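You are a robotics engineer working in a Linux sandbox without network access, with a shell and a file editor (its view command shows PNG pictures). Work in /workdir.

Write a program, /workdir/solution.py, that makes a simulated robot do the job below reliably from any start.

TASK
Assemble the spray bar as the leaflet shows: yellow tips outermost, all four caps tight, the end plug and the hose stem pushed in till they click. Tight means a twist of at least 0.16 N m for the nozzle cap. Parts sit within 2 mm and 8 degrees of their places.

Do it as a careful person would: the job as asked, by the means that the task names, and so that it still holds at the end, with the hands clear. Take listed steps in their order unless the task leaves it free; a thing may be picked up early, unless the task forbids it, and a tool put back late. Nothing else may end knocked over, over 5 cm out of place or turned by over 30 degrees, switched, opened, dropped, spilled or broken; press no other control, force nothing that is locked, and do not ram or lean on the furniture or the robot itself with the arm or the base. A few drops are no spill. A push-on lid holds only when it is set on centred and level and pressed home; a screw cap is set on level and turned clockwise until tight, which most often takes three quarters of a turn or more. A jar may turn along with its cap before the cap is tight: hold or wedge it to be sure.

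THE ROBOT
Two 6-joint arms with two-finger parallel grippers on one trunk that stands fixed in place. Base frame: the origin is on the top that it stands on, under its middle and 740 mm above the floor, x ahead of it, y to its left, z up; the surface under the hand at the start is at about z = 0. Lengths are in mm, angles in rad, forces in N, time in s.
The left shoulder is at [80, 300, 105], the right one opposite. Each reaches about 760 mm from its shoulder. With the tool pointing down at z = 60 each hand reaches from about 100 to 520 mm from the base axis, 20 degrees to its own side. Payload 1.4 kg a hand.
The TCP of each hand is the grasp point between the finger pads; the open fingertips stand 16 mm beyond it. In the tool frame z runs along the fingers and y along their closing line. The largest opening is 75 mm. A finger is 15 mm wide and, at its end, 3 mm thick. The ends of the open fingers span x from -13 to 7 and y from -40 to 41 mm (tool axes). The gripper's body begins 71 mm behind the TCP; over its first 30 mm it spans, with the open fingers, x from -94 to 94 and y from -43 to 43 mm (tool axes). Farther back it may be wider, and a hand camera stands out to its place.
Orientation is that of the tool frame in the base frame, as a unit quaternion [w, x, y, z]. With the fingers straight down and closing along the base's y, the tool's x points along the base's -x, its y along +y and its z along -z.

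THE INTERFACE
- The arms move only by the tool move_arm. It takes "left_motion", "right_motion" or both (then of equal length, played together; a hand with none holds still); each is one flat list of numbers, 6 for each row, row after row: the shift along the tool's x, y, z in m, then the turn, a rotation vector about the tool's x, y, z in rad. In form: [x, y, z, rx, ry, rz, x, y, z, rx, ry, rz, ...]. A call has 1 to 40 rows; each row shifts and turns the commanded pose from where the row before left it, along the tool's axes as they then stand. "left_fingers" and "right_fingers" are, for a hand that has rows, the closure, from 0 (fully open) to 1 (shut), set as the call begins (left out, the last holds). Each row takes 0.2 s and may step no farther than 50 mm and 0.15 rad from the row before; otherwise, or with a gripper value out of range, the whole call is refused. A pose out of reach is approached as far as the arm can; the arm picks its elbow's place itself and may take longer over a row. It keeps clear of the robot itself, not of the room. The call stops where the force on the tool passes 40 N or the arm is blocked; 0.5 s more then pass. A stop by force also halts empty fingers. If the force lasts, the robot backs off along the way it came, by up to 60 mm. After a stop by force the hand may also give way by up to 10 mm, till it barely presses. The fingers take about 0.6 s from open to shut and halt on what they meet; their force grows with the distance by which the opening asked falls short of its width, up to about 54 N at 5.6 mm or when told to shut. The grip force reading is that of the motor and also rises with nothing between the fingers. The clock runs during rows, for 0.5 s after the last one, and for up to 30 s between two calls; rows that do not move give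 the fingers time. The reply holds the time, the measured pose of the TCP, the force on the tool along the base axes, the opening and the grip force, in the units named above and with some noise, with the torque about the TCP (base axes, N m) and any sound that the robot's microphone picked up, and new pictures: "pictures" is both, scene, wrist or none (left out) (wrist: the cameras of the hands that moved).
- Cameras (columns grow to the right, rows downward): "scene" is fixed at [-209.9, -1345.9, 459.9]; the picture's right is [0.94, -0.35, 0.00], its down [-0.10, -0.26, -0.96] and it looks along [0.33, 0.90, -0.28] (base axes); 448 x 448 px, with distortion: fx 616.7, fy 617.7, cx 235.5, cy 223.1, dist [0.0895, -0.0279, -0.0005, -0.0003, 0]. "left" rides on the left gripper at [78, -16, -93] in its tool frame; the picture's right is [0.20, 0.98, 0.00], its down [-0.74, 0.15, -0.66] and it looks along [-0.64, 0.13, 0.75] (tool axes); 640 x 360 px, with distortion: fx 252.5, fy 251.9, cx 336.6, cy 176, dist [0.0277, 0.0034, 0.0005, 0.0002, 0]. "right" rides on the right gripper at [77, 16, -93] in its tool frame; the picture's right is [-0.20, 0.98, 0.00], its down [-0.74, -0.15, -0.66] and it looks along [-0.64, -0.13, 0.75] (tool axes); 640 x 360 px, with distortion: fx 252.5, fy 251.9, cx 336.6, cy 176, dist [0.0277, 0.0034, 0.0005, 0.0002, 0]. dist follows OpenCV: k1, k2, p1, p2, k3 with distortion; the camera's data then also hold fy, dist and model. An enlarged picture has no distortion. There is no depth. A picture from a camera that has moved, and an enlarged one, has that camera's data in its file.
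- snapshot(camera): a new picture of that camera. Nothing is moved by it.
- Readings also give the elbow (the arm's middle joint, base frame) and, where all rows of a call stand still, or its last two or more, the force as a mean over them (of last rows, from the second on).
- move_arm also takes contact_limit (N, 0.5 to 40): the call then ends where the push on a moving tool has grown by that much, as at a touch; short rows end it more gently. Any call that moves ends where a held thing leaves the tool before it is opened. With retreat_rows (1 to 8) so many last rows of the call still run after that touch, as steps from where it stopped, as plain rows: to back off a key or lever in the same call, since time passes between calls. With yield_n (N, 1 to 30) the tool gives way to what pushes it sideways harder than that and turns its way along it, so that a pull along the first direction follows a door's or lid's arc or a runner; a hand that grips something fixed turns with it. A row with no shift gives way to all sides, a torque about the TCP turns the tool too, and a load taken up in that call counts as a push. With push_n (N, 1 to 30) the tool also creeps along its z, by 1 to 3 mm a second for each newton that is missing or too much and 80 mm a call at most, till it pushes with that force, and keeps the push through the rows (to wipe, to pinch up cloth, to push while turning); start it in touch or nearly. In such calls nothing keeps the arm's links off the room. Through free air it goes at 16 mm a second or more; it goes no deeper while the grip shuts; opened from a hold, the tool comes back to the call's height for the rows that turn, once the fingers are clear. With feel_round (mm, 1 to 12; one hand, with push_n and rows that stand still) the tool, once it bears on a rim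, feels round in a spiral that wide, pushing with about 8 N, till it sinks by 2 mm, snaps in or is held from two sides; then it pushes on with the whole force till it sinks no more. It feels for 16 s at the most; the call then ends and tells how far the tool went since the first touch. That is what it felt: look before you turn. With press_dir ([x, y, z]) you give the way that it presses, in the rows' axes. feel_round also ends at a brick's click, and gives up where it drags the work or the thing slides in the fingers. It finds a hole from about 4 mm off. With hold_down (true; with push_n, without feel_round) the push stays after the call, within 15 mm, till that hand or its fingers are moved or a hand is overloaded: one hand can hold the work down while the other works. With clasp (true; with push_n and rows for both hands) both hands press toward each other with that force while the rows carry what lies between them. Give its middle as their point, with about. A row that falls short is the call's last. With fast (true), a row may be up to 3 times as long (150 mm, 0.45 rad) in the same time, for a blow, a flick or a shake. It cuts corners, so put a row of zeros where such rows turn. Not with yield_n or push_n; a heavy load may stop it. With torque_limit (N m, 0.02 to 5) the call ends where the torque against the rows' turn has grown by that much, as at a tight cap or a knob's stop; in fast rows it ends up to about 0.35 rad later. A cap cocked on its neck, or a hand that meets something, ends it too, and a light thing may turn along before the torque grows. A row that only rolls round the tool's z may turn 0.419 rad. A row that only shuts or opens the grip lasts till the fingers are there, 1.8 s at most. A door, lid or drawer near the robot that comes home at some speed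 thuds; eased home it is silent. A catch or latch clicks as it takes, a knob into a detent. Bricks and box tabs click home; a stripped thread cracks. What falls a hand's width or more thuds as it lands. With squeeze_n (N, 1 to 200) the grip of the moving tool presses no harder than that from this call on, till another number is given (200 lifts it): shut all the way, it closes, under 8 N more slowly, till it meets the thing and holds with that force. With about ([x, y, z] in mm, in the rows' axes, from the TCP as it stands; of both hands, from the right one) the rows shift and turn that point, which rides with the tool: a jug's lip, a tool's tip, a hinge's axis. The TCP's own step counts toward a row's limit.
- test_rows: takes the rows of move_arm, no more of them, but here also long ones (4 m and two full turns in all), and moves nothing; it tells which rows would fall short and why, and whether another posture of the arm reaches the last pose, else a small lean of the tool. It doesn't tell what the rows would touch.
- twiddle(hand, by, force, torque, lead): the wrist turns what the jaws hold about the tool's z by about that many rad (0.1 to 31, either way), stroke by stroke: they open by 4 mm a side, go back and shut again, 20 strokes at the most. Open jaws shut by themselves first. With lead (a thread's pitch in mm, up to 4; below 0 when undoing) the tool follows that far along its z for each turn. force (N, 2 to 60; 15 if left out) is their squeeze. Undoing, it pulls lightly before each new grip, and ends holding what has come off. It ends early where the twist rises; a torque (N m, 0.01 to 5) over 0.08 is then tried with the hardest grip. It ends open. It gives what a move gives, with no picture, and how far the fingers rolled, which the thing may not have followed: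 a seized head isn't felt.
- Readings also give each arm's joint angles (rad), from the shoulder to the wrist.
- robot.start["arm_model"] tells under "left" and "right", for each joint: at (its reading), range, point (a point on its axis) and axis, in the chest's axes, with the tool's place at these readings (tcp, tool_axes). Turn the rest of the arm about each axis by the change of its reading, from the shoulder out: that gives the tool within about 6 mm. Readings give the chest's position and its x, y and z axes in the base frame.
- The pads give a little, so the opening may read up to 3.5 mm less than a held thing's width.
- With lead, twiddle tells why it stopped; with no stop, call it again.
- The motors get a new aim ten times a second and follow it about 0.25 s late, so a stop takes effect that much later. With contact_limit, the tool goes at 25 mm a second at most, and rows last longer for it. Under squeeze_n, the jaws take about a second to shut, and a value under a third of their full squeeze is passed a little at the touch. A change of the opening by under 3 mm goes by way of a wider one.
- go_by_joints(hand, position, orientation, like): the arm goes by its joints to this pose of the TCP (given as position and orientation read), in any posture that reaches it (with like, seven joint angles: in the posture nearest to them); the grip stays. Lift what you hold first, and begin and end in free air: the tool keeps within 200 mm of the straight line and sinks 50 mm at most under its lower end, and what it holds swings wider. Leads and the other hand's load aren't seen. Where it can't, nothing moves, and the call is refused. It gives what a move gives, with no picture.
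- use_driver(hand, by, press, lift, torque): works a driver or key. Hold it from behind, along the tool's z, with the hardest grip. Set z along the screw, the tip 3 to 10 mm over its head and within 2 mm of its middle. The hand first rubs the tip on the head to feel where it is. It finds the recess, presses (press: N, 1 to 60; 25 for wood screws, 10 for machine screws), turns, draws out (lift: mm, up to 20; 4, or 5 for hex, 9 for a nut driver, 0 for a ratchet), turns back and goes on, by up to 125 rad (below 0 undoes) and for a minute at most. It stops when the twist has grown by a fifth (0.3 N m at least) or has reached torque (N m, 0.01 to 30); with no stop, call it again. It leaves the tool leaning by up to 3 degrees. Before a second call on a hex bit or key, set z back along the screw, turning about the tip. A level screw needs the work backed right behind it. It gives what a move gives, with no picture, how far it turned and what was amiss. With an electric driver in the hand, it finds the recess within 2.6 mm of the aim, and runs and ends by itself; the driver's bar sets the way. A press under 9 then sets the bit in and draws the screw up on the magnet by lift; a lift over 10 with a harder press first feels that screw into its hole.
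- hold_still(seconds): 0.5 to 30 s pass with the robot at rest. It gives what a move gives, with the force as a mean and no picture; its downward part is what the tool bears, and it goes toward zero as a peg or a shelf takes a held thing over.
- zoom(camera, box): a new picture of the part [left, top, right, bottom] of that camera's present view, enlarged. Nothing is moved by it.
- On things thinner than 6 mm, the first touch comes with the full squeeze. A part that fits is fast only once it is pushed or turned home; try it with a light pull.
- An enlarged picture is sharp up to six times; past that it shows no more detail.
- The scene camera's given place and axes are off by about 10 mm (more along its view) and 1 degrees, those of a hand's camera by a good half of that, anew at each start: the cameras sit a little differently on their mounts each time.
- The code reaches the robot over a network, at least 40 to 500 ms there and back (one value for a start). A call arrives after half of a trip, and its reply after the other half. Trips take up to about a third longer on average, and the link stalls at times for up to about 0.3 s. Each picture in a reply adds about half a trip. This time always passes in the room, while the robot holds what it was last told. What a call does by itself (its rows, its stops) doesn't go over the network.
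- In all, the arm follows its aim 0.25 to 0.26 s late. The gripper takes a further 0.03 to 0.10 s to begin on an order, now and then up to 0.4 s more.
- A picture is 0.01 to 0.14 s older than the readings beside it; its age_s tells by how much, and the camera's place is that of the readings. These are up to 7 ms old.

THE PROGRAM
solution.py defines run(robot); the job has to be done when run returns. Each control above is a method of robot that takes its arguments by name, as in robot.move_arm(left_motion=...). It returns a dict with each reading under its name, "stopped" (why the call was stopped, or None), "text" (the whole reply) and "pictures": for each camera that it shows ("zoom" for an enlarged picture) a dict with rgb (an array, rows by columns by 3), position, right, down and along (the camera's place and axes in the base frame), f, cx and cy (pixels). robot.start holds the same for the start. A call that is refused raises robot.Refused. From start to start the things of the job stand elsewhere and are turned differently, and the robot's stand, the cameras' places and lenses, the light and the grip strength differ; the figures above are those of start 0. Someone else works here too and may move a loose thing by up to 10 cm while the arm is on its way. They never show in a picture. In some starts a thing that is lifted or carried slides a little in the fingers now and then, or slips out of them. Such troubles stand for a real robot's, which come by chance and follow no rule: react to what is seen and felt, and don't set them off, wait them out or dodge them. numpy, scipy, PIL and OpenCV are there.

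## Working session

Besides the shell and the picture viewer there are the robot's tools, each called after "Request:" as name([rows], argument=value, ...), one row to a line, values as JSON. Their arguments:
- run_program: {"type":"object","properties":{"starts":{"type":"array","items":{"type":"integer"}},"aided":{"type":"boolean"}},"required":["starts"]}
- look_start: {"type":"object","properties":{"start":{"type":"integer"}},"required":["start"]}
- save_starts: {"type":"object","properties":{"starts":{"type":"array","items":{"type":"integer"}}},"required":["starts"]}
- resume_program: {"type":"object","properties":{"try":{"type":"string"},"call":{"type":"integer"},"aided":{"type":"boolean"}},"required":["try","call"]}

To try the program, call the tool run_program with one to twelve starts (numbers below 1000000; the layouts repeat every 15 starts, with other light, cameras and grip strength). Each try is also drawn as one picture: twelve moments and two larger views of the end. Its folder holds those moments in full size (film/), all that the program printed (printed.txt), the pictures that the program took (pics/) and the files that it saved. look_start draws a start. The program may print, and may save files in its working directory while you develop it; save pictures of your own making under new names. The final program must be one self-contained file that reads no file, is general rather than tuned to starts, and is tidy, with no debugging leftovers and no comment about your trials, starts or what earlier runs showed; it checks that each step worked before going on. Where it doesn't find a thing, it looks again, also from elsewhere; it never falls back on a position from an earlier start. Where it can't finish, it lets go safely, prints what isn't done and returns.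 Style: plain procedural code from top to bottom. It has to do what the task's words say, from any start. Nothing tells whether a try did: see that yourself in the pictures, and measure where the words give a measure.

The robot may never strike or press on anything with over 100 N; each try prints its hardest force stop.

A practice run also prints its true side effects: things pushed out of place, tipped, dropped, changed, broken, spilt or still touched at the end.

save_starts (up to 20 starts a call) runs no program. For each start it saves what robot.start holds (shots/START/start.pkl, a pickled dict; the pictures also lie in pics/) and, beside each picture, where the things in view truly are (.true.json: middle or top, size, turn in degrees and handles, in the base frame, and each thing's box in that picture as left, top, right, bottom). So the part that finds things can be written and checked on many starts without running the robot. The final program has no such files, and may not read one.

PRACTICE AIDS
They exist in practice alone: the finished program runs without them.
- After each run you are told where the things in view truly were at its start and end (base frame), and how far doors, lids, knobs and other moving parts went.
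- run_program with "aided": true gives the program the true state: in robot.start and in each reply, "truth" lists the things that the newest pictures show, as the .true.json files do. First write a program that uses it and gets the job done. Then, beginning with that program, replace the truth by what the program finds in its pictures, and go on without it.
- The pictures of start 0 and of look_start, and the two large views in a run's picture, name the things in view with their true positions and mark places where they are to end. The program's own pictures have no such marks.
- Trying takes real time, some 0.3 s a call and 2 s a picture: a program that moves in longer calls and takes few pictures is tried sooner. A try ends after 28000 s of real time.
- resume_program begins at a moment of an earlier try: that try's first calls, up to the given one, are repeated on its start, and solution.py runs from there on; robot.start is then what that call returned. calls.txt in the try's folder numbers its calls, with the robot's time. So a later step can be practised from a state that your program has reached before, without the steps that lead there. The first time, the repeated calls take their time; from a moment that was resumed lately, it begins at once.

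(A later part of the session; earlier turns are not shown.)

```bash
cd /workdir && ls runs/072_start272 && cat runs/072_start272/printed.txt && sed -n 190,400p runs/072_start272/calls.txt | cut -c1-150; ls dev
```

```text
calls.txt
film
film.png
pics
printed.txt
solution.py
Not done: no red tip at socket 3; no black cap at socket 1; no black cap at socket 2; no black cap at socket 3; no black cap at socket 4; no orange plug; no blue stem
190 461.1 s zoom
191 469.9 s move_arm
192 470.3 s test_rows
193 470.7 s test_rows
194 471.1 s test_rows
195 472.2 s test_rows
196 473.3 s test_rows
197 473.6 s test_rows
198 474.1 s test_rows
199 474.6 s test_rows
200 475.0 s test_rows
201 475.8 s test_rows
202 484.6 s move_arm
203 485.8 s move_arm
204 486.1 s zoom
205 491.5 s test_rows
206 495.6 s move_arm
207 495.9 s zoom
208 501.0 s move_arm
209 503.9 s move_arm
210 506.1 s move_arm
211 509.1 s move_arm
212 516.7 s move_arm
213 519.9 s move_arm
214 526.4 s move_arm
215 530.1 s move_arm
216 533.0 s move_arm
217 536.2 s move_arm
218 540.6 s move_arm
219 544.4 s move_arm
220 547.7 s move_arm
221 550.5 s move_arm
222 554.8 s move_arm
223 561.2 s move_arm
224 564.9 s move_arm
225 567.7 s move_arm
226 570.9 s move_arm
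227 575.3 s move_arm
228 579.2 s move_arm
229 582.6 s move_arm
230 585.4 s move_arm
231 589.8 s move_arm
232 595.1 s move_arm
233 597.1 s test_rows
234 606.0 s move_arm
235 607.6 s move_arm
236 607.9 s zoom
237 616.4 s move_arm
238 616.7 s test_rows
239 617.1 s test_rows
240 617.4 s test_rows
241 617.8 s test_rows
242 618.3 s test_rows
243 619.2 s test_rows
244 619.6 s test_rows
245 620.2 s test_rows
246 620.6 s test_rows
247 621.0 s test_rows
248 622.3 s test_rows
249 626.1 s test_rows
250 626.5 s test_rows
251 631.3 s move_arm
252 631.7 s zoom
253 636.5 s move_arm
254 639.3 s move_arm
255 641.3 s move_arm
256 644.3 s move_arm
257 650.3 s move_arm
258 653.6 s move_arm
259 660.3 s move_arm
260 664.1 s move_arm
261 666.8 s move_arm
262 670.0 s move_arm
263 674.5 s move_arm
264 678.2 s move_arm
265 681.5 s move_arm
266 684.3 s move_arm
267 688.8 s move_arm
268 695.1 s move_arm
269 698.9 s move_arm
270 701.7 s move_arm
271 704.9 s move_arm
272 709.2 s move_arm
273 713.0 s move_arm
274 716.4 s move_arm
275 719.1 s move_arm
276 723.5 s move_arm
277 728.7 s move_arm
278 731.0 s test_rows
279 731.4 s test_rows
280 740.2 s move_arm
281 740.5 s zoom
282 749.1 s move_arm
283 749.5 s test_rows
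284 749.9 s test_rows
285 750.3 s test_rows
286 751.4 s test_rows
287 752.1 s test_rows
288 753.4 s test_rows
289 753.7 s test_rows
290 754.1 s test_rows
291 760.5 s test_rows
292 760.9 s test_rows
293 761.3 s test_rows
294 761.7 s test_rows
295 762.1 s test_rows
296 762.5 s test_rows
297 763.2 s test_rows
298 763.5 s test_rows
299 764.0 s test_rows
300 764.3 s test_rows
301 764.7 s test_rows
302 765.0 s test_rows
303 765.5 s test_rows
304 766.1 s test_rows
305 766.5 s test_rows
306 767.0 s test_rows
307 767.3 s test_rows
308 767.7 s test_rows
309 768.1 s test_rows
310 768.5 s test_rows
311 769.1 s test_rows
312 769.5 s test_rows
313 769.9 s test_rows
314 770.4 s test_rows
315 770.8 s test_rows
316 771.2 s test_rows
317 771.5 s test_rows
318 771.9 s test_rows
319 772.3 s test_rows
320 772.8 s test_rows
321 773.4 s test_rows
322 773.8 s test_rows
323 774.1 s test_rows
324 774.5 s test_rows
325 774.9 s test_rows
326 775.4 s test_rows
327 775.7 s test_rows
328 776.2 s test_rows
329 776.6 s test_rows
330 776.9 s test_rows
331 777.5 s test_rows
332 786.3 s move_arm
333 786.7 s zoom
334 796.0 s test_rows
335 798.6 s move_arm
336 799.0 s zoom
337 809.0 s move_arm
338 809.3 s test_rows
339 815.4 s test_rows
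340 824.2 s move_arm
341 824.6 s zoom
342 833.6 s test_rows
343 836.2 s move_arm
344 836.5 s zoom
345 844.4 s test_rows
346 847.0 s move_arm
347 847.4 s zoom
348 856.4 s test_rows
349 859.0 s move_arm
350 859.3 s zoom
351 868.1 s test_rows
352 870.8 s move_arm
353 871.1 s zoom
354 880.1 s test_rows
355 882.7 s move_arm
356 883.1 s zoom
357 891.6 s test_rows
358 894.3 s move_arm
359 894.7 s zoom
360 903.1 s test_rows
361 905.8 s move_arm
362 906.1 s zoom
363 914.4 s test_rows
364 917.0 s move_arm
365 917.4 s zoom
366 926.3 s test_rows
367 928.9 s move_arm
368 929.3 s zoom
369 938.2 s test_rows
370 940.8 s move_arm
371 941.2 s zoom
372 950.2 s test_rows
373 952.8 s move_arm
374 953.1 s zoom
375 961.4 s test_rows
376 964.0 s move_arm
377 964.3 s zoom
378 972.6 s move_arm
again.py
an1.py
an2.py
base.py
build.sh
callof.py
capin.py
d.py
e1.py
e2.py
e3.py
ed.py
ends.py
full.py
g.py
gone.py
grips.py
lib.py
logger.py
m.py
mk_ease.py
mont.py
moved.py
ports.py
probe.py
resume.py
s.py
seq.py
setin.py
simcaps.py
simmoved.py
simnudge.py
simplan.py
stage.py
stat.py
truthpose.py
vis0.py
x_a.py
x_b.py
x_ends.py
x_perch.py
x_pinch.py
x_pop.py
```

```bash
cd /workdir && cat dev/build.sh dev/simnudge.py dev/simplan.py dev/resume.py && cat src/50_motion.py
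```

```text
#!/bin/bash
# usage: build.sh [experiment.py]
cd /workdir; python - "$1" <<'P'
import glob,re,sys
dev=sys.argv[1]
text='\n\n\n'.join(open(f).read().strip('\n') for f in sorted(glob.glob('src/*.py')))+'\n'
if dev: text+=open('dev/logger.py').read()+open(dev).read()
else: text=''.join(l for l in text.splitlines(True) if not l.rstrip().endswith('# DEV'))
compile(text,'s','exec'); open('solution.py','w').write(text); print(text.count('\n'),'lines')
P
import sys
exec(open('/workdir/dev/simmoved.py').read().split("if __name__=='__main__':\n  for")[0])
def trial(name,job,part):
    out=[]
    for n in range(4):
        t=time.time(); plan=(plan_nudge(job,part,1.) or plan_nudge(job,part,-2.)); t=round(time.time()-t,1)
        if not plan: out.append(('none',t)); break
        hand,axes,s,e=plan; d=e-s; d=d*(1-4/norm(d)); part['position']=part['position']+d
        ok=next((l for l in (2.,0.,-2.) if pickable(job,part,l)),None)
        out.append((hand,d[:2].round().tolist(),axes[:,2].round(2).tolist(),t,ok))
        if ok is not None: break
    print(name,part['kind'],out,flush=True)
for seed in sys.argv[1:]:
    if seed=='x':
        job=pickle.load(open('/workdir/runs/035_start114/job.pkl','rb')); job['misses']=[]; trial('114',job,job['parts'][5])
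    else: job,part,gap=case(int(seed)); trial(seed,job,part)
exec(open('/workdir/dev/lib.py').read())
out=pickle.load(open('/tmp/lay.pkl','rb'))
pool={}
for s,(bar,P) in out.items():
    for t in P: pool.setdefault(t['name'],[]).append((t['centre'][0],t['centre'][1]-bar[0][1]))
base=pickle.load(open('/workdir/runs/027_start41/job.pkl','rb'))
is_allowed=lambda job,hand,position,axes: position[0]>60 or abs(position[1])>200 or axes[0,2]<0.1
NAME={'filter':'tip filter','tip':'spray tip','cap':'nozzle cap','plug':'end plug','stem':'hose stem'}
def make(rng):
    by=rng.uniform(-350,350); job=dict(base,parts=[],misses=[],refused={h:[] for h in SIDE},held={h:None for h in SIDE})
    job['errors']={h:base['errors'][h]*0+rng.normal(size=len(ERROR_SD))*ERROR_SD*0.7 for h in SIDE}
    job['bar']=(np.array([340,by,0.]),np.eye(3)); job['leaflet']=(np.array([rng.uniform(480,520),by+rng.uniform(-110,110),0]),rot_z(rng.uniform(-.18,.18))@rot_y(0.6))
    solids=[np.array(c) for c in zip(*fixed_solids(job)[1:])]
    for colour,places in STEPS:
        kind=KIND[colour]
        for _ in places:
            while True:
                x,dy=pool[NAME[kind]][rng.integers(len(pool[NAME[kind]]))]; p=np.array([x,by+dy,0])+np.r_[rng.normal(size=2)*12,0]
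                f=min(norm(p[:2]-[60,y]) for y in(300,-300))
                if 95<f<545 and norm(p)>115 and all(norm(p[:2]-middle_of(q)[:2])>36 for q in job['parts']) and distances(solids,(p+8*UP)[None]).min()>(22 if kind in('filter','tip') else 30): break
            tilt=RESTING_TILTS[kind][0]
            if kind=='filter' and rng.random()<0.04: tilt=1.41
            if kind=='tip' and rng.random()<0.06: tilt=1.82
            axes=rot_z(rng.uniform(0,6.28))@rot_y(tilt)
            pos=(p-axes[:,2]*LENGTH[kind]/2)*[1,1,0]-lowest_point(kind,axes)*UP
            job['parts'].append(dict(kind=kind,colour=colour,position=pos,axes=axes,known=True,place=None))
    return job
if __name__=='__main__':
  for seed in range(int(sys.argv[1]),int(sys.argv[2])):
    job=make(np.random.default_rng(seed)); rep=[]; t0=time.time()
    for colour,places in STEPS:
        for n in range(len(places)+8):
            free=open_places(job,colour,places)
            if not free: break
            part=max(loose_parts(job,colour),key=lambda p: abs(p['position'][1]-job['bar'][0][1])-200*len(misses_near(job,middle_of(p))))
            plan=plan_for(job,part,[goal_for(job,KIND[colour],pl) for pl in free])
            if not plan:
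                rep.append(f"NONE {colour} {middle_of(part).round()} z{part['axes'][:,2].round(1)}"); job['misses'].append((middle_of(part),np.eye(3)))
                if len(misses_near(job,middle_of(part)))>1: part.update(place=free[0],position=goal_for(job,KIND[colour],free[0])['position'],axes=goal_for(job,KIND[colour],free[0])['axes'])
                continue
            g=plan['goal']
            if plan['cost']>11: rep.append(f"{colour} {plan['cost']:.0f} {middle_of(part)[:2].round()}{'' if is_upright(part) else 'L'}{'>t' if g['place'] is None else ''}")
            part.update(position=g['position'],axes=g['axes'],place=g['place'])
        if open_places(job,colour,places): rep.append('LOOP '+colour)
    print(seed,'bar',round(job['bar'][0][1]),round(time.time()-t0),rep,flush=True)
import sys,pickle,base64,zlib,glob
job=pickle.load(open(glob.glob('/workdir/runs/'+sys.argv[1])[0]+'/job.pkl','rb'))
for h in job['lens']: job['lens'][h]={k:v for k,v in job['lens'][h].items() if k in ('f','centre','dist','white')}
job['marks']=[]
print("SAVED=%r\ndef restore(job):\n    import base64,zlib\n    job.update(pickle.loads(zlib.decompress(base64.b64decode(SAVED))))\n"%base64.b64encode(zlib.compress(pickle.dumps(job))))


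# ---------------------------------------------------------------- moving and looking

LONGEST_ROW = (0.045, 0.14)    # m and rad


def move(job, **arguments):
    """Move the arms, keep the readings, and note whether a latch was last heard to take or to give."""
    job['reply'] = job['robot'].move_arm(**arguments)
    took, gave = (job['reply']['text'].rfind(sound) for sound in ('snap', 'pop'))
    if took != gave:
        job['clicked'] = took > gave
    return job['reply']


def joints_now(job, hand):
    return inverse(hand, *read_pose(job['reply'], hand))


def hand_pose(job, hand):
    return true_hand(hand, job['errors'][hand], joints_now(job, hand))


def joints_for(job, hand, position, axes, margin=0.02):
    """The readings at which the hand truly has that pose, or None if it is out of reach."""
    errors = job['errors'][hand]
    level = turn(np.r_[errors[TILT], 0]).T
    q = inverse(hand, arm_foot(hand) + level @ (position - errors[SHIFT] - arm_foot(hand)), level @ axes)
    stretched, q = q[2] <= STRAIGHT, q - errors[:6]
    if stretched or np.any(q < JOINT_LOW + margin) or np.any(q > JOINT_HIGH - margin):
        return None
    return q - np.r_[0, errors[SAG]] * joint_lines(hand, q)[2]


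def rows_along(hand, path):
    poses = [forward(hand, q) for q in path]
    rows = [np.r_[a[1].T @ (b[0] - a[0]) / 1000, turn_vector(a[1].T @ b[1])] for a, b in zip(poses, poses[1:])]
    return np.reshape(rows, (-1, 6))


def sweep(hand, start, end, count=1):
    """Joint angles from start to end, easing in and out, in steps that make allowed rows."""
    while True:
        share = np.linspace(0, 1, count + 1)[:, None]
        path = start + (end - start) * (0.5 * share + 0.25 - 0.25 * np.cos(np.pi * share))
        excess = (np.linalg.norm(rows_along(hand, path).reshape(-1, 2, 3), axis=2) / LONGEST_ROW).max()
        if excess <= 1:
            return list(path)
        count = max(count + 1, int(count * excess))


def play(job, paths, rest=3, pictures='none', **options):
    """Take each hand along its joint angles, then let it come to rest."""
    rows = {hand: np.vstack([rows_along(hand, path), np.zeros((rest, 6))]) for hand, path in paths.items()}
    count = max(map(len, rows.values()))
    for first in range(0, count, 40):
        motions = {hand + '_motion': np.vstack([r, np.zeros((count - len(r), 6))])[first:first + 40].ravel().tolist()
                   for hand, r in rows.items()}
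        reply = move(job, pictures=pictures if first + 40 >= count else 'none', **motions, **options)
        if reply['stopped']:
            break
    return reply


def given_pose(picture):
    axes = np.array([picture['right'], picture['down'], picture['along']], float).T
    return np.array(picture['position'], float), Rotation.from_matrix(axes).as_matrix()


def view_of(job, hand, picture, white=None):
    """A picture, white-balanced, with the true pose of the camera that took it."""
    q = inverse(hand, *holding_at(job['mount'][hand], *given_pose(picture)))
    white = white_of(picture['rgb']) if white is None else white
    view = dict(hand=hand, q=q, slopes=camera_slopes(hand, q), white=white, cache={}, size=picture['rgb'].shape[:2],
                rgb=picture['rgb'].astype(np.float32) * np.float32(0.6 / white),
                f=np.array([picture['f'], picture.get('fy', picture['f'])], float),
                centre=np.array([picture['cx'], picture['cy']], float),
                dist=np.array(picture.get('dist', np.zeros(5)), float))
    settle_views(job['errors'], [view])
    return view


def camera_now(job, hand):
    place, axes = true_camera(hand, job['errors'][hand], joints_now(job, hand))
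    return dict(job['lens'][hand], place=place, axes=axes)


def close_up(job, hand, points, border):
    """An enlarged view of these points, with a border in mm around them."""
    camera = camera_now(job, hand)
    pixels = project(camera, points)
    half = np.ptp(pixels, axis=0) / 2 + border * camera['f'][0] / norm(np.mean(points, 0) - camera['place'])
    half = np.clip(max(half[0], half[1] * 16 / 9), 54, 320) * np.array([1, 9 / 16])
    middle = np.clip((pixels.min(0) + pixels.max(0)) / 2, half, [640, 360] - half)
    reply = job['robot'].zoom(camera=hand, box=[int(round(v)) for v in np.r_[middle - half, middle + half]])
    return view_of(job, hand, reply['pictures']['zoom'], camera['white'])
```

```bash
cd /workdir && cat src/10_geometry.py && cat dev/full.py && cat dev/simmoved.py
```

```text
"""Assemble the spray bar: four filters, the yellow tips outside and the red ones inside, four caps, plug and stem.

Both hands first look round the table, which calibrates the arms and finds the bar and the parts. Each part is then
examined from close by, gripped, lined up with its seat by the hand's camera and set in. Filters and tips are
measured in their seats, caps are turned till they resist, and plug and stem are pushed till they are heard to click.
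"""
import itertools

import cv2
import numpy as np
from scipy import ndimage
from scipy.spatial.transform import Rotation

# ---------------------------------------------------------------- geometry
# Lengths are in mm, angles in rad. A pose is a pair (position, 3 x 3 matrix of axes).

SIDE = {'left': 1, 'right': -1}
OTHER = {'left': 'right', 'right': 'left'}
UP = np.array([0., 0., 1.])
DOWN = np.diag([-1., 1., -1.])
HALF = np.pi / 2
JOINT_LOW = np.array([-2.583, -1.536, 0.035, -1.536, 0.035, -2.059])
JOINT_HIGH = np.array([2.583, 2.059, 3.054, 1.536, 3.107, 2.059])
UPPER_ARM, FOREARM, WRIST, HAND = 264.07, np.array([-60., 0., 245.]), 74., np.array([44., 0., 166.3])
STRAIGHT = np.arctan2(-FOREARM[0], FOREARM[2])    # the elbow's angle at full stretch


def turn(vector):
    return cv2.Rodrigues(np.array(vector, float))[0]


def turn_vector(matrix):
    return Rotation.from_matrix(matrix).as_rotvec()


def rot_x(a):
    c, s = np.cos(a), np.sin(a)
    return np.array([[1, 0, 0], [0, c, -s], [0, s, c]])


def rot_y(a):
    c, s = np.cos(a), np.sin(a)
    return np.array([[c, 0, s], [0, 1, 0], [-s, 0, c]])


def rot_z(a):
    c, s = np.cos(a), np.sin(a)
    return np.array([[c, -s, 0], [s, c, 0], [0, 0, 1]])


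def norm(v):
    return float(np.linalg.norm(v))


def unit(v):
    return np.array(v, float) / norm(v)


def wrap(a, period=2 * np.pi):
    return (a + period / 2) % period - period / 2


def angle_between(a, b):
    return float(np.arccos(np.clip(unit(a) @ unit(b), -1, 1)))


def relative(frame, pose):
    """A pose in the axes of a frame."""
    return (pose[0] - frame[0]) @ frame[1], frame[1].T @ pose[1]


def holding_at(in_hand, position, axes):
    """The pose of the tool that puts what rides on it at this pose."""
    tool = axes @ in_hand[1].T
    return position - tool @ in_hand[0], tool


def tool_axes(yaw, lean):
    """Fingers down, the camera looking toward yaw; lean swings the fingertips that way."""
    return rot_z(yaw) @ rot_y(-lean) @ DOWN


def arm_foot(hand):
    return np.array([60., 300. * SIDE[hand], 105.])


def arm_chain(hand, q):
    """Shoulder, elbow, the two wrist joints, the TCP and the tool's axes at the joint angles q."""
    swing, pitch = rot_z(q[0]), q[1] + q[2] + q[3]
    shoulder = arm_foot(hand) + swing @ [20., 0., 0.]
    elbow = shoulder + swing @ rot_y(q[1]) @ [0., 0., UPPER_ARM]
    wrist = elbow + swing @ rot_y(q[1] + q[2]) @ FOREARM
    neck = wrist + swing @ rot_y(pitch) @ [0., 0., WRIST]
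    axes = swing @ rot_y(pitch) @ rot_x(q[4] - HALF) @ rot_z(q[5])
    return shoulder, elbow, wrist, neck, neck + axes @ HAND, axes


def forward(hand, q):
    return arm_chain(hand, q)[4:]


def inverse(hand, position, axes):
    """The joint angles of a pose, whatever their ranges; beyond the arm's reach the elbow is straight."""
    neck = position - axes @ HAND - arm_foot(hand)
    swing = np.arctan2(neck[1], neck[0])
    m = rot_z(-swing) @ axes
    pitch = np.arctan2(m[0, 2], m[2, 2]) % (2 * np.pi)
    out = np.hypot(neck[0], neck[1]) - 20 - WRIST * np.sin(pitch)
    high = neck[2] - WRIST * np.cos(pitch)
    fore = norm(FOREARM)
    bend = np.arccos(np.clip((out * out + high * high - UPPER_ARM ** 2 - fore ** 2) / (2 * UPPER_ARM * fore), -1, 1))
    q1 = np.arctan2(out, high) - np.arctan2(fore * np.sin(bend), UPPER_ARM + fore * np.cos(bend))
    q2 = bend + STRAIGHT
    return np.array([swing, q1, q2, pitch - q1 - q2, HALF - np.arcsin(np.clip(m[1, 2], -1, 1)),
                     np.arctan2(m[1, 0], m[1, 1])])


def mirrored(q):
    return np.array([-q[0], q[1], q[2], q[3], np.pi - q[4], -q[5]])


def read_pose(reply, hand):
    w, x, y, z = reply[hand + '_orientation']
    return np.array(reply[hand + '_position'], float), Rotation.from_quat([x, y, z, w]).as_matrix()



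import sys
exec(open('/workdir/dev/simplan.py').read().split("if __name__")[0])
def case(seed):
    rng=np.random.default_rng(seed); job=make(rng); k=rng.integers(14); order=[(c,p) for c,ps in STEPS for p in ps]
    for part,(c,pl) in zip(job['parts'][:k],order):
        g=goal_for(job,part['kind'],pl); part.update(position=g['position'],axes=g['axes'],place=pl)
    part=job['parts'][k]; kind=part['kind']; solids=[c[1:] for c in room(job,part)]; p0=middle_of(part)
    while True:
        a=rng.uniform(0,6.28); p=p0+rng.uniform(40,100)*np.array([np.cos(a),np.sin(a),0])
        tilt=RESTING_TILTS[kind][0]
        if kind=='filter' and rng.random()<0.7: tilt=1.41
        if kind=='tip' and rng.random()<0.7: tilt=1.82
        axes=rot_z(rng.uniform(0,6.28))@rot_y(tilt); part.update(position=resting_at(kind,p,axes),axes=axes)
        gap=distances(solids,body_of(part)).min()
        if gap>3 and min(norm(p[:2]-[60,y]) for y in(300,-300))<560 and norm(p[:2])>100: break
    return job,part,gap
def pickable(job,part,least):
    solids=room(job,part)
    return any(best_pick(job,solids,h,part,lean,least)[0]<np.inf for c,lean in leans_for(part) for h in SIDE)
if __name__=='__main__':
  for seed in range(int(sys.argv[1]),int(sys.argv[2])):
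    job,part,gap=case(seed)
    ok=next((l for l in (2.,0.,-2.) if pickable(job,part,l)),None)
    alone=ok is None and pickable(dict(job,parts=[p for p in job['parts'] if p['place'] is not None]),part,-2.)
    print(seed,part['kind'],'up' if is_upright(part) else 'lie',ok,alone,round(gap),'x,dy',(middle_of(part)-job['bar'][0]*[0,1,0])[:2].round(),'y',round(middle_of(part)[1]),part['axes'][:2,2].round(1),flush=True)
```

View /workdir/runs/072_start272/film.png

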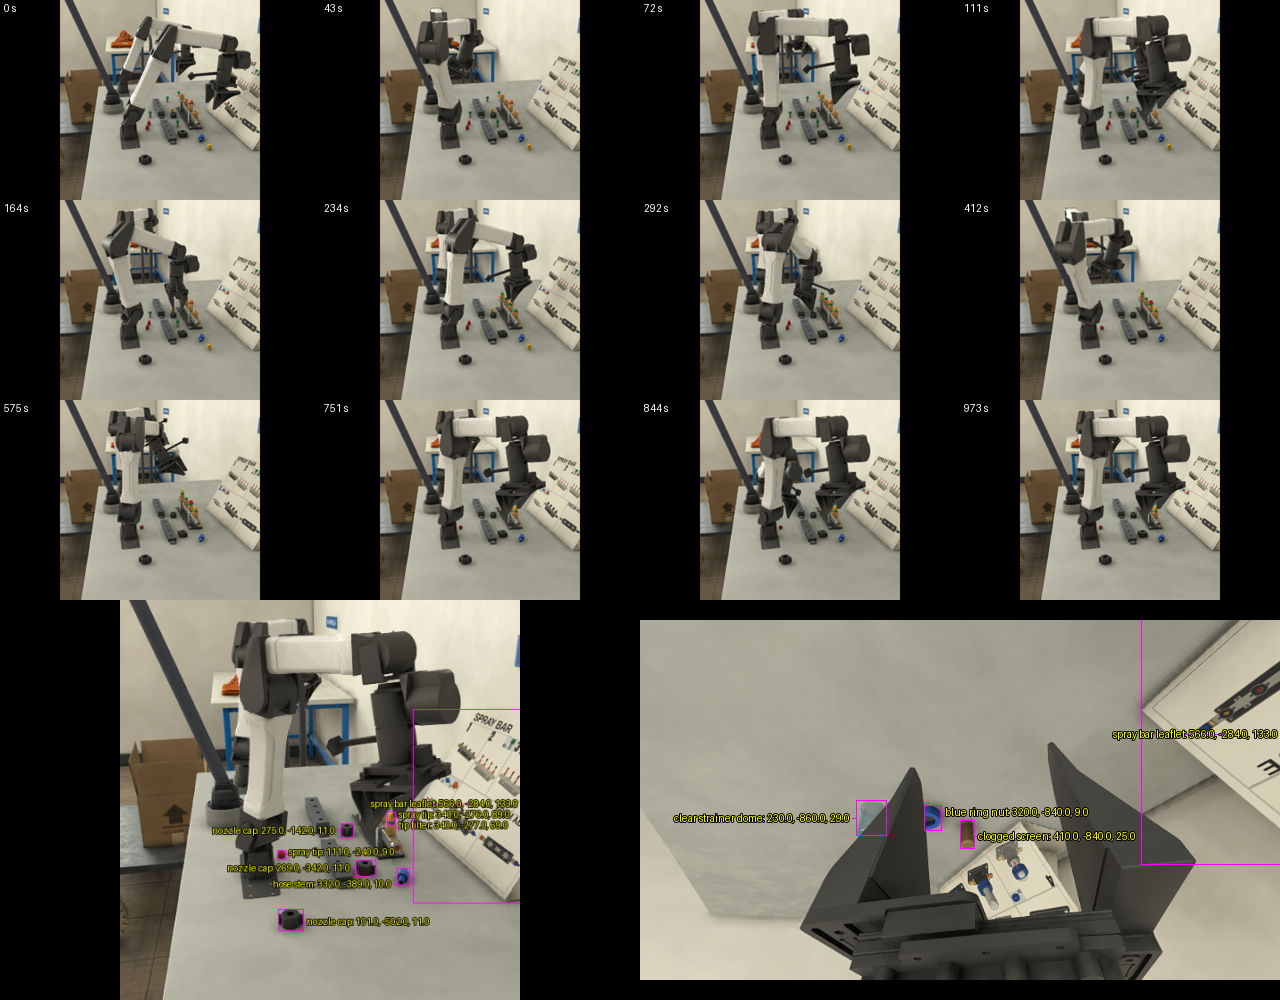

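```bash
cd /workdir && cat src/20_shapes.py | head -120; cat dev/lib.py; cat dev/logger.py; sed -n 1,200p src/75_handle.py
```

```text
# ---------------------------------------------------------------- shapes
# A shape is a list of convex pieces, each a cloud of points; z runs along the part's axis.
# A part is a dict: kind, colour, position, axes, known (examined from close by) and place (its seat, or None).

def round_piece(*rings, sides=40, phase=0.):
    a = phase + np.arange(sides) * 2 * np.pi / sides
    return np.vstack([np.c_[r * np.cos(a), r * np.sin(a), np.full(sides, float(z))] for r, z in rings])


def box_piece(x, y, z):
    return np.array([[a, b, c] for a in x for b in y for c in z], float)


FINGER = ((16., 5.4, -6.25, 2.8), (-12.9, 7., -28.2, 6.7), (-58., 8., -51., 24.5))    # z, front, back, thickness


def finger_shape(opening):
    cuts = [np.array([(front, 0, z), (back, 0, z), (front, thick, z), (back, 2.8, z)]) + [0, opening / 2, 0]
            for z, front, back, thick in FINGER]
    return [np.vstack(cuts[k:k + 2]) * [1, side, 1] for k in (0, 1) for side in (-1, 1)]


def hexagon(low, high):
    return round_piece((10.9, low), (11.45, low + 0.5), (11.45, high - 0.5), (10.9, high), sides=6, phase=HALF)


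# Each part's origin is the middle of the end that goes in first.
FILTER_BODY = round_piece((4.3, 0), (5.15, 0.9), (5.15, 22))
FILTER_RING = round_piece((8.45, 22), (8.75, 22.3), (8.75, 29.45), (8.2, 30))
SHAPE = {
    'filter': [FILTER_BODY, FILTER_RING],
    'tip': [round_piece((2.6, 0), (3.45, 0.85), (3.45, 6)),
            round_piece((8.4, 5.9), (8.75, 6.25), (8.75, 8.5), (8.4, 8.85)),
            round_piece((5.97, 8.85), (5.97, 19.1), (4.07, 21))],
    'cap': [round_piece((14.7, 0), (14.8, 0.3), (14.85, 21.9)), box_piece((14, 20.8), (-1.85, 1.85), (2.4, 20.9)),
            box_piece((-20.8, -14), (-1.85, 1.85), (2.4, 20.9))],
    'plug': [round_piece((3.9, 0), (5, 1.1), (5, 13)), hexagon(13, 33)],
    'stem': [round_piece((4.75, 0), (5.92, 1.2), (5.92, 13)), hexagon(13, 33),
             round_piece((5.1, 33), (5.6, 46), (4.6, 51))]}
SOCKET_NECK = round_piece((11.3, -9.5), (11.3, -24))
PORT = round_piece((11.22, 0), (11.22, -5))
PORT_PIPE = round_piece((10.2, -5), (10.2, -16))
PORT_NOSE = round_piece((10.2, 0), (10.2, 1))
CAP_HOLE = [round_piece((6.7, 22), (6.7, 21.9))]
KIND = {'green': 'filter', 'red': 'tip', 'yellow': 'tip', 'black': 'cap', 'orange': 'plug', 'blue': 'stem'}
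LENGTH = {'filter': 30., 'tip': 21., 'cap': 22., 'plug': 33., 'stem': 51.}
RESTING_TILTS = {'filter': (0., 1.41, np.pi), 'tip': (0., 0.8, 1.82, np.pi), 'cap': (0.,), 'plug': (HALF,),
                 'stem': (HALF,)}

# The bar's frame: the origin on the table under its middle, y toward the orange end.
SOCKET_PLACES = np.array([[0., y, 76.] for y in (-117, -39, 39, 117)])
PORT_PLACES = {'blue': np.array([0., -165.5, 40.]), 'orange': np.array([0., 165.5, 40.])}


def layers_of(colour):
    """The outlines that a part of that colour is known by."""
    if colour == 'green':
        return [([FILTER_RING], 'green', 0, 30)]
    if colour == 'black':
        return [(SHAPE['cap'], 'black', 0, 22), (CAP_HOLE, 'any', 0, 22)]
    return [(SHAPE[KIND[colour]], colour, 0, 51)]


def placed(shape, position, axes):
    return [piece @ axes.T + position for piece in shape]


def body_of(part):
    """The points of a part's shape, where it is thought to be."""
    return np.vstack(placed(SHAPE[part['kind']], part['position'], part['axes']))


def middle_of(part):
    return part['position'] + part['axes'][:, 2] * LENGTH[part['kind']] / 2


def is_upright(part):
    return part['axes'][2, 2] > 0.95


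def attitudes_at(tilt, count):
    """The axes of a part that rests at this tilt: for so many headings, unless it stands on end."""
    headings = np.arange(count if np.sin(tilt) > 0.1 else 1) * 2 * np.pi / count
    return [rot_z(heading) @ rot_y(tilt) for heading in headings]


def lowest_point(kind, axes):
    return (np.vstack(SHAPE[kind]) @ axes[2]).min()


def resting_at(kind, spot, axes):
    """The position of a part that rests on the table with its middle over a spot."""
    return (spot - axes[:, 2] * LENGTH[kind] / 2) * [1, 1, 0] - lowest_point(kind, axes) * UP


def ground_under(part):
    return part['position'][2] + lowest_point(part['kind'], part['axes'])


import glob,pickle,sys,time
sys.path.insert(0,'/workdir/dev')
for f in sorted(glob.glob('/workdir/src/*.py')): exec(compile(open(f).read(),f,'exec'))
from mont import mont
np.set_printoptions(precision=2, suppress=True, linewidth=170)
def note(*a): pass
def show(*a): pass
def truth_near(*a): pass
def load(d):
    L=pickle.load(open(glob.glob('/workdir/runs/'+d)[0]+'/log.pkl','rb'))
    for n,k,r in L:
        for p in r.get('pictures',{}).values():
            if p['rgb'].ndim<3: p['rgb']=cv2.imdecode(p['rgb'],1)
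    return L
def rawview(p,white=None):
    rgb=p['rgb']; white=white_of(rgb) if white is None else white
    return dict(size=rgb.shape[:2],rgb=rgb.astype(np.float32)*np.float32(0.6/white),white=white,place=np.array(p['position'],float),axes=Rotation.from_matrix(np.array([p['right'],p['down'],p['along']],float).T).as_matrix(),
        f=np.array([p['f'],p.get('fy',p['f'])],float),centre=np.array([p['cx'],p['cy']],float),dist=np.array(p.get('dist',np.zeros(5)),float),cache={})
def img(v): return np.ascontiguousarray(np.clip(v['rgb']*255,0,255).astype(np.uint8))
def draw(im,v,shape,p,R,col=(255,0,255),hiding=(),k=1):
    pts,_=outline(v,shape,p,R,hiding)
    for u in project(v,pts@R.T+p): cv2.circle(im,tuple(np.round(((u+.5)*k-.5)*8).astype(int)),8,col,-1,cv2.LINE_AA,3)
    return im
def frame(axis,spin=0.):
    z=unit(axis); x=np.cross([0,1.,0],z) if abs(z[2])>0.9 else np.cross(UP,z); x=unit(x)
    return np.c_[x,np.cross(z,x),z]@rot_z(spin)
def views(L):
    out=[]; wh={}
    for i,(n,k,r) in enumerate(L):
        for c,p in r.get('pictures',{}).items():
            h=k['camera'] if c=='zoom' else c
            if h=='scene': continue
            v=rawview(p,wh.get(h) if c=='zoom' else None); wh[h]=v['white']
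            R=v['axes']@camera_axes(h).T; v['qcam']=inverse(h,v['place']-R@CAMERA_PLACE[h],R,-0.05)
            if c!='zoom': v['qtool']=inverse(h,*read_pose(r,h),-0.05)
            v.update(hand=h,i=i,zoom=c=='zoom',truth=r.get('truth'),p=p); out.append(v)
    return out
def truths(L):
    T={}
    for n,k,r in L:
        for t in r.get('truth',[]): T[tuple(t['centre'])]=t
    return list(T.values())
def survey_views(s):
    L=load(f'00[78]_start{s}'); V=[v for v in views(L) if not v['zoom'] and v['qcam'] is not None and v['i']<=19]
    for v in V: v['q']=v['qcam']; v['slopes']=camera_slopes(v['hand'],v['q'])
    return L,V
def mosaic(V,z,xs,ys):
    G=np.stack(np.meshgrid(xs,ys,indexing='ij')+[np.full((len(xs),len(ys)),z)],-1) if False else np.dstack([*np.meshgrid(xs,ys,indexing='ij'),np.full((len(xs),len(ys)),float(z))])
    S=[]
    for h in SIDE:
        W=[v for v in V if v['hand']==h]; fm=cv2.dilate((np.percentile([v['rgb'].mean(2) for v in W],80,axis=0)<0.42).astype(np.uint8),np.ones((9,9)))
        for v in W:
            u=project(v,G).astype(np.float32); im=cv2.remap(v['rgb'],u[...,0],u[...,1],cv2.INTER_LINEAR)
            d=G-v['place']; ok=in_picture(v,u)&(cv2.remap(fm,u[...,0],u[...,1],cv2.INTER_NEAREST)==0)&((d@v['axes'][:,2])>30)&(-d[...,2]/np.linalg.norm(d,axis=2)>0.6)
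            im[~ok]=np.nan; S.append(im)
    import warnings; warnings.simplefilter('ignore')
    return np.nan_to_num(np.nanmedian(S,0))
def mapped(s):
    L,V=survey_views(s); S=[x for v in V for x in spots_of(v)]
    job=dict(errors=rough_errors(V,S),prior={h:(np.zeros(len(ERROR_SD)),ERROR_SD.copy()) for h in SIDE}); settle_views(job['errors'],V)
    job['marks']=[mark_of(g) for g in gather(S) if len(g)>1]
    adjust(job,3); job['m']=[measure_mount(job,h,V) for h in SIDE]; adjust(job,6); settle_views(job['errors'],V)
    return L,V,job
def loadjob(d,idx=None):
    L=load(d); job=pickle.load(open(glob.glob('/workdir/runs/'+d)[0]+'/job.pkl','rb')); V=[]
    job.setdefault('mount',{h:(CAMERA_PLACE[h],camera_axes(h)) for h in SIDE}); job.setdefault('misses',[]); job.setdefault('refused',{h:[] for h in SIDE})
    for i,(n,k,r) in enumerate(L):
        if idx is not None and i not in idx: continue
        for c,p in r.get('pictures',{}).items():
            h=k['camera'] if c=='zoom' else c
            if h=='scene': continue
            v=view_of(job,h,p,job['lens'][h]['white'] if c=='zoom' else None); v.update(i=i,zoom=c=='zoom'); V.append(v)
    return L,V,job
def label(im,t): cv2.putText(im,str(t),(5,22),0,0.7,(255,0,255),2); return im
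def joint_fit(W,make,p0,pos,axes,free_sd,view_sd=0.3,iters=5,reach=3):
    """make(params)->layers; shared position + per-view shift"""
    from scipy.optimize import least_squares
    p=np.array(p0,float); n=len(p); pos=np.array(pos,float); off=np.zeros((len(W),3))
    def sd(h,P):
        e=np.roll(h,-1,0)-h; l=np.linalg.norm(e,axis=1,keepdims=True); k=l[:,0]>1e-6; nn=np.c_[e[:,1],-e[:,0]][k]/l[k]; return (P@nn.T-(h[k]*nn).sum(1)).max(1)
    for it in range(iters):
        Ed=[]
        for v,o in zip(W,off):
            sc=v['f'][0]/((pos-v['place'])@v['axes'][:,2]); e=[]
            for sh,col,lo,hi in make(p):
                pt,nr=outline(v,sh,pos+o,axes); k=(pt[:,2]>=lo)&(pt[:,2]<=hi); pt,nr=pt[k],nr[k]
                if len(pt)==0: e.append(np.zeros((0,2))); continue
                u=project(v,pt@axes.T+pos+o); of,fl=find_edges(tint(v,col),u,nr,max(reach*0.55**it,0.6)*sc); k=fl>0.25*np.percentile(fl,70)
                e.append((u+nr*of[:,None])[k])
            Ed.append((sc,e))
        def res(x):
            out=[(x[:n]-p0)/free_sd,x[n+3:]/view_sd]; Ly=make(x[:n])
            for j,(v,(sc,e)) in enumerate(zip(W,Ed)):
                P=x[n:n+3]+x[n+3+3*j:n+6+3*j]
                for (sh,*_),ee in zip(Ly,e):
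                    if len(ee): out.append(np.min([sd(hull_of(v,pc@axes.T+P)[1],ee) for pc in sh],0)/sc/0.1)
            return np.concatenate(out)
        o=least_squares(res,np.r_[p,pos,off.ravel()],loss='soft_l1',f_scale=1.0+2*(it<2),max_nfev=8,diff_step=None); p=o.x[:n]; pos=o.x[n:n+3]; off=o.x[n+3:].reshape(-1,3)
    ims=[]
    for v,o_ in zip(W,off):
        im=img(v)
        for sh,*_ in make(p): draw(im,v,sh,pos+o_,axes)
        ims.append(im)
    return p,pos,off,ims,np.median(abs(o.fun))*0.1
def drawbox(im,v,c,R,lo,hi,col=(255,0,255),k=1):
    P=box_piece(*zip(lo,hi))@R.T+c
    for i in range(8):
        for j in (1,2,4):
            if not i&j:
                X=np.linspace(P[i],P[i|j],12)
                if ((X-v['place'])@v['axes'][:,2]).min()>20: cv2.polylines(im,[np.round(((project(v,X)+.5)*k-.5)*8).astype(np.int32)],False,col,1,cv2.LINE_AA,3)

import pickle, traceback, time
np.set_printoptions(precision=1, suppress=True, linewidth=250, legacy='1.25')
class Log:
    def __init__(s,robot): s.r=robot; s.log=[('start',{},robot.start)]; s.start=robot.start; s.Refused=robot.Refused; s.truth=robot.start.get('truth',[])
    def __getattr__(s,n):
        f=getattr(s.r,n)
        def g(**k):
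            r=f(**k); keep=dict(r)
            if 'pictures' in r: keep['pictures']={c:dict(p,rgb=cv2.imencode('.jpg',p['rgb'],[cv2.IMWRITE_JPEG_QUALITY,97,cv2.IMWRITE_JPEG_SAMPLING_FACTOR,cv2.IMWRITE_JPEG_SAMPLING_FACTOR_444])[1]) for c,p in r['pictures'].items()}
            if r.get('truth'): s.truth=r['truth']
            s.log.append((n,k,keep))
            ex=[l for l in r['text'].split('\n') if n=='move_arm' and not l.startswith(('left_','right_','left joints','right joints','chest','time_s'))]
            if ex: note('   >>',[l[:130] for l in ex])
            return r
        return g
def slim(job): return {k:v for k,v in job.items() if k not in ('robot','reply','views')}
def truth_near(job,p):
    T=[t for t in job['robot'].truth if norm(np.array(t['centre'])-p)<35]
    return [(t['name'][-6:],[round(c) for c in t['centre']],t['tilt']) for t in T]
def main(job): assemble(job); report(job)
def run(robot):
    robot=Log(robot); JOB[0]=dict(robot=robot); job=new_job(robot); JOB[0]=job
    try: main(job)
    except Exception: print(traceback.format_exc()[-1200:])
    finally:
        pickle.dump(robot.log,open('log.pkl','wb')); pickle.dump(slim(job),open('job.pkl','wb')); pickle.dump(FITS,open('fits.pkl','wb'))
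SHOWN=[0]; JOB=[None]; FITS=[]
def note(*a): open('notes.txt','a').write('%d '%(len(JOB[0]['robot'].log)-1)+' '.join(str(x) for x in a)+'\n')
def show(view,name,fits,hiding=()):
    im=np.ascontiguousarray(np.clip(view['rgb']**0.8*255,0,255).astype(np.uint8)); t=''
    if 'hidden' in view: cv2.drawContours(im,cv2.findContours(view['hidden'],cv2.RETR_LIST,cv2.CHAIN_APPROX_SIMPLE)[0],-1,(0,255,255),1)
    for layers,fit in fits or []:
        t+=' %.2f'%fit['match']
        for k,(sh,col,lo,hi) in enumerate(layers):
            p,_=outline(view,sh,fit['position'],fit['axes'],list(hiding)+[q for l in layers[k+1:] for q in placed(l[0],fit['position'],fit['axes'])]); p=p[(p[:,2]>=lo)&(p[:,2]<=hi)]
            for u in project(view,p@fit['axes'].T+fit['position']): cv2.circle(im,tuple(np.round(u*8).astype(int).tolist()),12,(255,0,255),-1,cv2.LINE_AA,3)
    n=len(JOB[0]['robot'].log)-1
    FITS.append(dict(i=n,name=name,colours=[l[1] for l in fits[0][0]] if fits else None,fit=fits[0][1] if fits else None,hiding=[np.float32(h) for h in hiding],place=view['place'],axes=view['axes'],
                     hidden=cv2.imencode('.png',view['hidden'])[1] if 'hidden' in view else None))
    cv2.putText(im,'%d %s%s'%(n,name,t),(5,25),0,0.9,(255,0,255),2); SHOWN[0]+=1
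    cv2.imwrite('dbg_%03d_%03d_%s.jpg'%(SHOWN[0],n,name),im[...,::-1],[cv2.IMWRITE_JPEG_QUALITY,80])


# ---------------------------------------------------------------- moving one hand

def fingers_to(hand, opening):
    return {hand + '_fingers': float(np.clip(1 - opening / 75, 0, 1))}


def set_fingers(job, hand, opening, **options):
    move(job, **{hand + '_motion': [0.] * 18}, **fingers_to(hand, opening), **options)


def line_to(job, hand, position, axes, step):
    """Joint angles along the straight line from the hand's pose to this one, as far as it is in reach."""
    start, start_axes = hand_pose(job, hand)
    swing = turn_vector(axes @ start_axes.T)
    shares = np.linspace(0, 1, int(max(norm(position - start) / step, norm(swing) / 0.1)) + 2)[1:]
    path = [joints_for(job, hand, start + share * (position - start), turn(share * swing) @ start_axes, -0.15)
            for share in shares]
    return [joints_now(job, hand), *itertools.takewhile(lambda q: q is not None, path)]


def shift_by(job, hand, shift, step=6.):
    position, axes = hand_pose(job, hand)
    return play(job, {hand: line_to(job, hand, position + shift, axes, step)})


def run_up(job, hand, position, axes, way):
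    """Joint angles that end at the pose with every joint moving as it will along way: no slack is left to take up."""
    goal, behind = (joints_for(job, hand, position - back * way, axes, -0.1) for back in (0, 8))
    if goal is None or behind is None:
        return None
    stretch = np.where(goal - behind < -0.001, -1, 1) * np.maximum(np.abs(goal - behind), 0.013)
    return [goal - share * stretch for share in (1, 1, 0.6, 0.3, 0.1, 0)]


def approach(job, hand, position, axes, way):
    """Go to a pose close by."""
    tail = run_up(job, hand, position, axes, way)
    if tail:
        play(job, {hand: sweep(hand, joints_now(job, hand), tail[0]) + tail[1:]})


def is_at(job, hand, q):
    return np.abs(joints_now(job, hand) - q).max() < 0.1


def park(job, hand):
    """Take a hand out of the other one's way; a move that ends early, at a joint's end, is taken up again."""
    for _ in range(3):
        if not is_at(job, hand, sided(hand, PARKED)):
            play(job, {hand: way_to(job, hand, sided(hand, PARKED), job['reply'][hand + '_width'])})


def travel(job, hand, position, axes, way, opening=None, onward=0.):
    """Go to a pose from anywhere, provided that the hand can then go onward along way; tell whether it got there."""
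    park(job, OTHER[hand])
    tail, last = run_up(job, hand, position, axes, way), joints_for(job, hand, position + onward * way, axes, -0.1)
    if tail is None or last is None:
        return False
    for _ in range(3):
        path = way_to(job, hand, tail[0], max(job['reply'][hand + '_width'], opening or 0)) + tail[1:]
        if clears_body(job, hand, path + [last]):
            play(job, {hand: path}, **(fingers_to(hand, opening) if opening else {}))
            if is_at(job, hand, tail[-1]):
                return True
        elif is_at(job, hand, sided(hand, PARKED)):
            break
        else:
            park(job, hand)
    note('REFUSED', position, last)  # DEV
    job['refused'][hand].append(last)
    return False


# ---------------------------------------------------------------- taking and letting go

RISE = 25.    # how far the hand rises from a part that it has let go


def is_holding(job, hand):
    part = job['held'][hand]
    return part is not None and HOLD[part['kind']][1] - 7 < job['reply'][hand + '_width'] < HOLD[part['kind']][1] + 14


def note_miss(job, hand, point):
    job['misses'].append((point, hand_pose(job, hand)[1]))
    note('MISS')  # DEV


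def close_on(job, hand, part, squeeze):
    """Grip the part and note how it sits in the hand; tell whether the fingers met it."""
    set_fingers(job, hand, 0, squeeze_n=squeeze)
    position, axes = relative(hand_pose(job, hand), (part['position'], part['axes']))
    if part['kind'] in ('filter', 'tip'):
        axes = axes @ rot_z(np.arctan2(-axes[1, 0], axes[1, 1]))
    part['in hand'] = position - [0, position[1] + HOLD[part['kind']][0] * axes[1, 2], 0], axes
    job['held'][hand] = part
    note('  gripped', job['reply'][hand + '_width'], job['reply'][hand + '_finger_force'], part['in hand'][0] + HOLD[part['kind']][0] * axes[:, 2])  # DEV
    return is_holding(job, hand)


def let_go(job, hand, rise=RISE):
    part = job['held'][hand]
    set_fingers(job, hand, max(job['reply'][hand + '_width'], HOLD[part['kind']][1]) + 12)
    job['held'][hand] = None
    shift_by(job, hand, rise * UP)


def is_held_up(job, hand, aim):
    """Whether something stopped the hand well above the point that it went down to; if so, it is lifted clear."""
    short = hand_pose(job, hand)[0][2] - aim[2]
    if short > 8:
        note('HELD UP', short, job['reply'][hand + '_force'])  # DEV
        shift_by(job, hand, (short + RISE) * UP)
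    return short > 8


def take(job, part, plan):
    """From above the part: line up, go down, grip and lift. Tells whether the part is in the hand."""
    hand, grip = plan['hand'], (plan['spin'], plan['lean'], -0.5)
    position, axes = tool_on(part, *grip)
    rise = max(6., body_of(part)[:, 2].max() + 4 - (FINGER_END @ axes.T + position)[:, 2].min()) * UP
    for tries_left in range(4, -1, -1):
        position, axes = tool_on(part, *grip)
        approach(job, hand, position + rise, axes, -UP)
        if is_held_up(job, hand, position + rise) or not refit(job, hand, part):
            return False
        miss = tool_on(part, *grip)[0] - hand_pose(job, hand)[0]
        note('  pick miss', miss + rise)  # DEV
        if norm(miss[:2]) < (1.3 if tries_left > 1 else 2.5):
            break
    else:
        return False
    for _ in range(2):
        shift_by(job, hand, miss * UP, 3.)
        if is_held_up(job, hand, tool_on(part, *grip)[0]):
            return False
        if not refit(job, hand, part):
            shift_by(job, hand, rise + 15 * UP)
            return False
        miss = tool_on(part, *grip)[0] - hand_pose(job, hand)[0]
        note('  at grip', miss)  # DEV
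        if miss[2] > -1.5:
            break
    if close_on(job, hand, part, 30):
        shift_by(job, hand, 45 * UP)
    if not is_holding(job, hand):
        let_go(job, hand)
    return is_holding(job, hand)


def measure_held(job, view, part):
    """Measure how the part sits between the fingers, where it may have slid; tell whether it was made out."""
    hand, layers = view['hand'], layers_of(part['colour'])
    errors, fingers = job['errors'][hand], finger_shape(job['reply'][hand + '_width'])
    own = dict(view, place=CAMERA_PLACE[hand] + errors[MOUNT], axes=turn(errors[MOUNT_TURN]) @ camera_axes(hand))
    (position, axes), along = part['in hand'], HOLD[part['kind']][0]
    fit = fit_shape(own, layers, position, axes, (1.5, 1., 1.5), (0.015, 0.02, 0.1), 3.5, fingers)
    if fit['match'] < 0.7:
        best = 1.15 * fit['match'] * fit['seen']
        for x, z, tilt in itertools.product((0, -6, 6), (0, -6, 6), (0, -0.3, 0.3)):
            turned = rot_y(tilt) @ axes
            slid = position + along * (axes[:, 2] - turned[:, 2]) + [x, 0, z]
            trial = fit_shape(own, layers, slid, turned, (4., 1., 4.), (0.03, 0.15, 0.2), 5., fingers)
            middle = trial['position'] + along * trial['axes'][:, 2]
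            merit = trial['match'] * trial['seen'] * np.exp(-norm(middle - position - along * axes[:, 2]) / 40)
            if merit > best and -16 < middle[0] < 11 and -8 < middle[2] < 22:
                fit, best = trial, merit
    show(own, 'held', [(layers, fit)], fingers)  # DEV
    note('  held', fit['position'] - position, np.degrees(turn_vector(axes.T @ fit['axes'])), round(fit['match'], 2), round(fit['seen']))  # DEV
    if fit['match'] > 0.5:
        part['in hand'] = fit['position'], fit['axes']
    return fit['match'] > 0.5


def held_pose(job, hand, q=None):
    position, axes = true_hand(hand, job['errors'][hand], joints_now(job, hand) if q is None else q)
    offset, attitude = job['held'][hand]['in hand']
    return position + axes @ offset, axes @ attitude


def carry(job, hand, goal):
    """Take the held part to where it waits before going in; tell whether it got there."""
    part = job['held'][hand]
    for least in (1., 1., 1., -2., -2.):
        cost, spin = best_setting(job, room(job, part), hand, part['kind'], goal, part['in hand'], least)
        waiting = setting_poses(goal, part['in hand'], spin)[2]
        if cost < np.inf and travel(job, hand, *waiting, -goal['out'], onward=goal['entry'] + 16):
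            return is_holding(job, hand)
    return False


def lay_down(job, hand, goal):
    """Lower the held part onto the table under it and let go; one that is to stand is not pressed, lest it topple."""
    part = job['held'][hand]
    position, axes = hand_pose(job, hand)
    own, own_axes = held_pose(job, hand)
    swing = turn(np.cross(own_axes[:, 2], goal['axes'][:, 2]))
    approach(job, hand, goal['position'] + 8 * UP + swing @ (position - own), swing @ axes, -UP)
```

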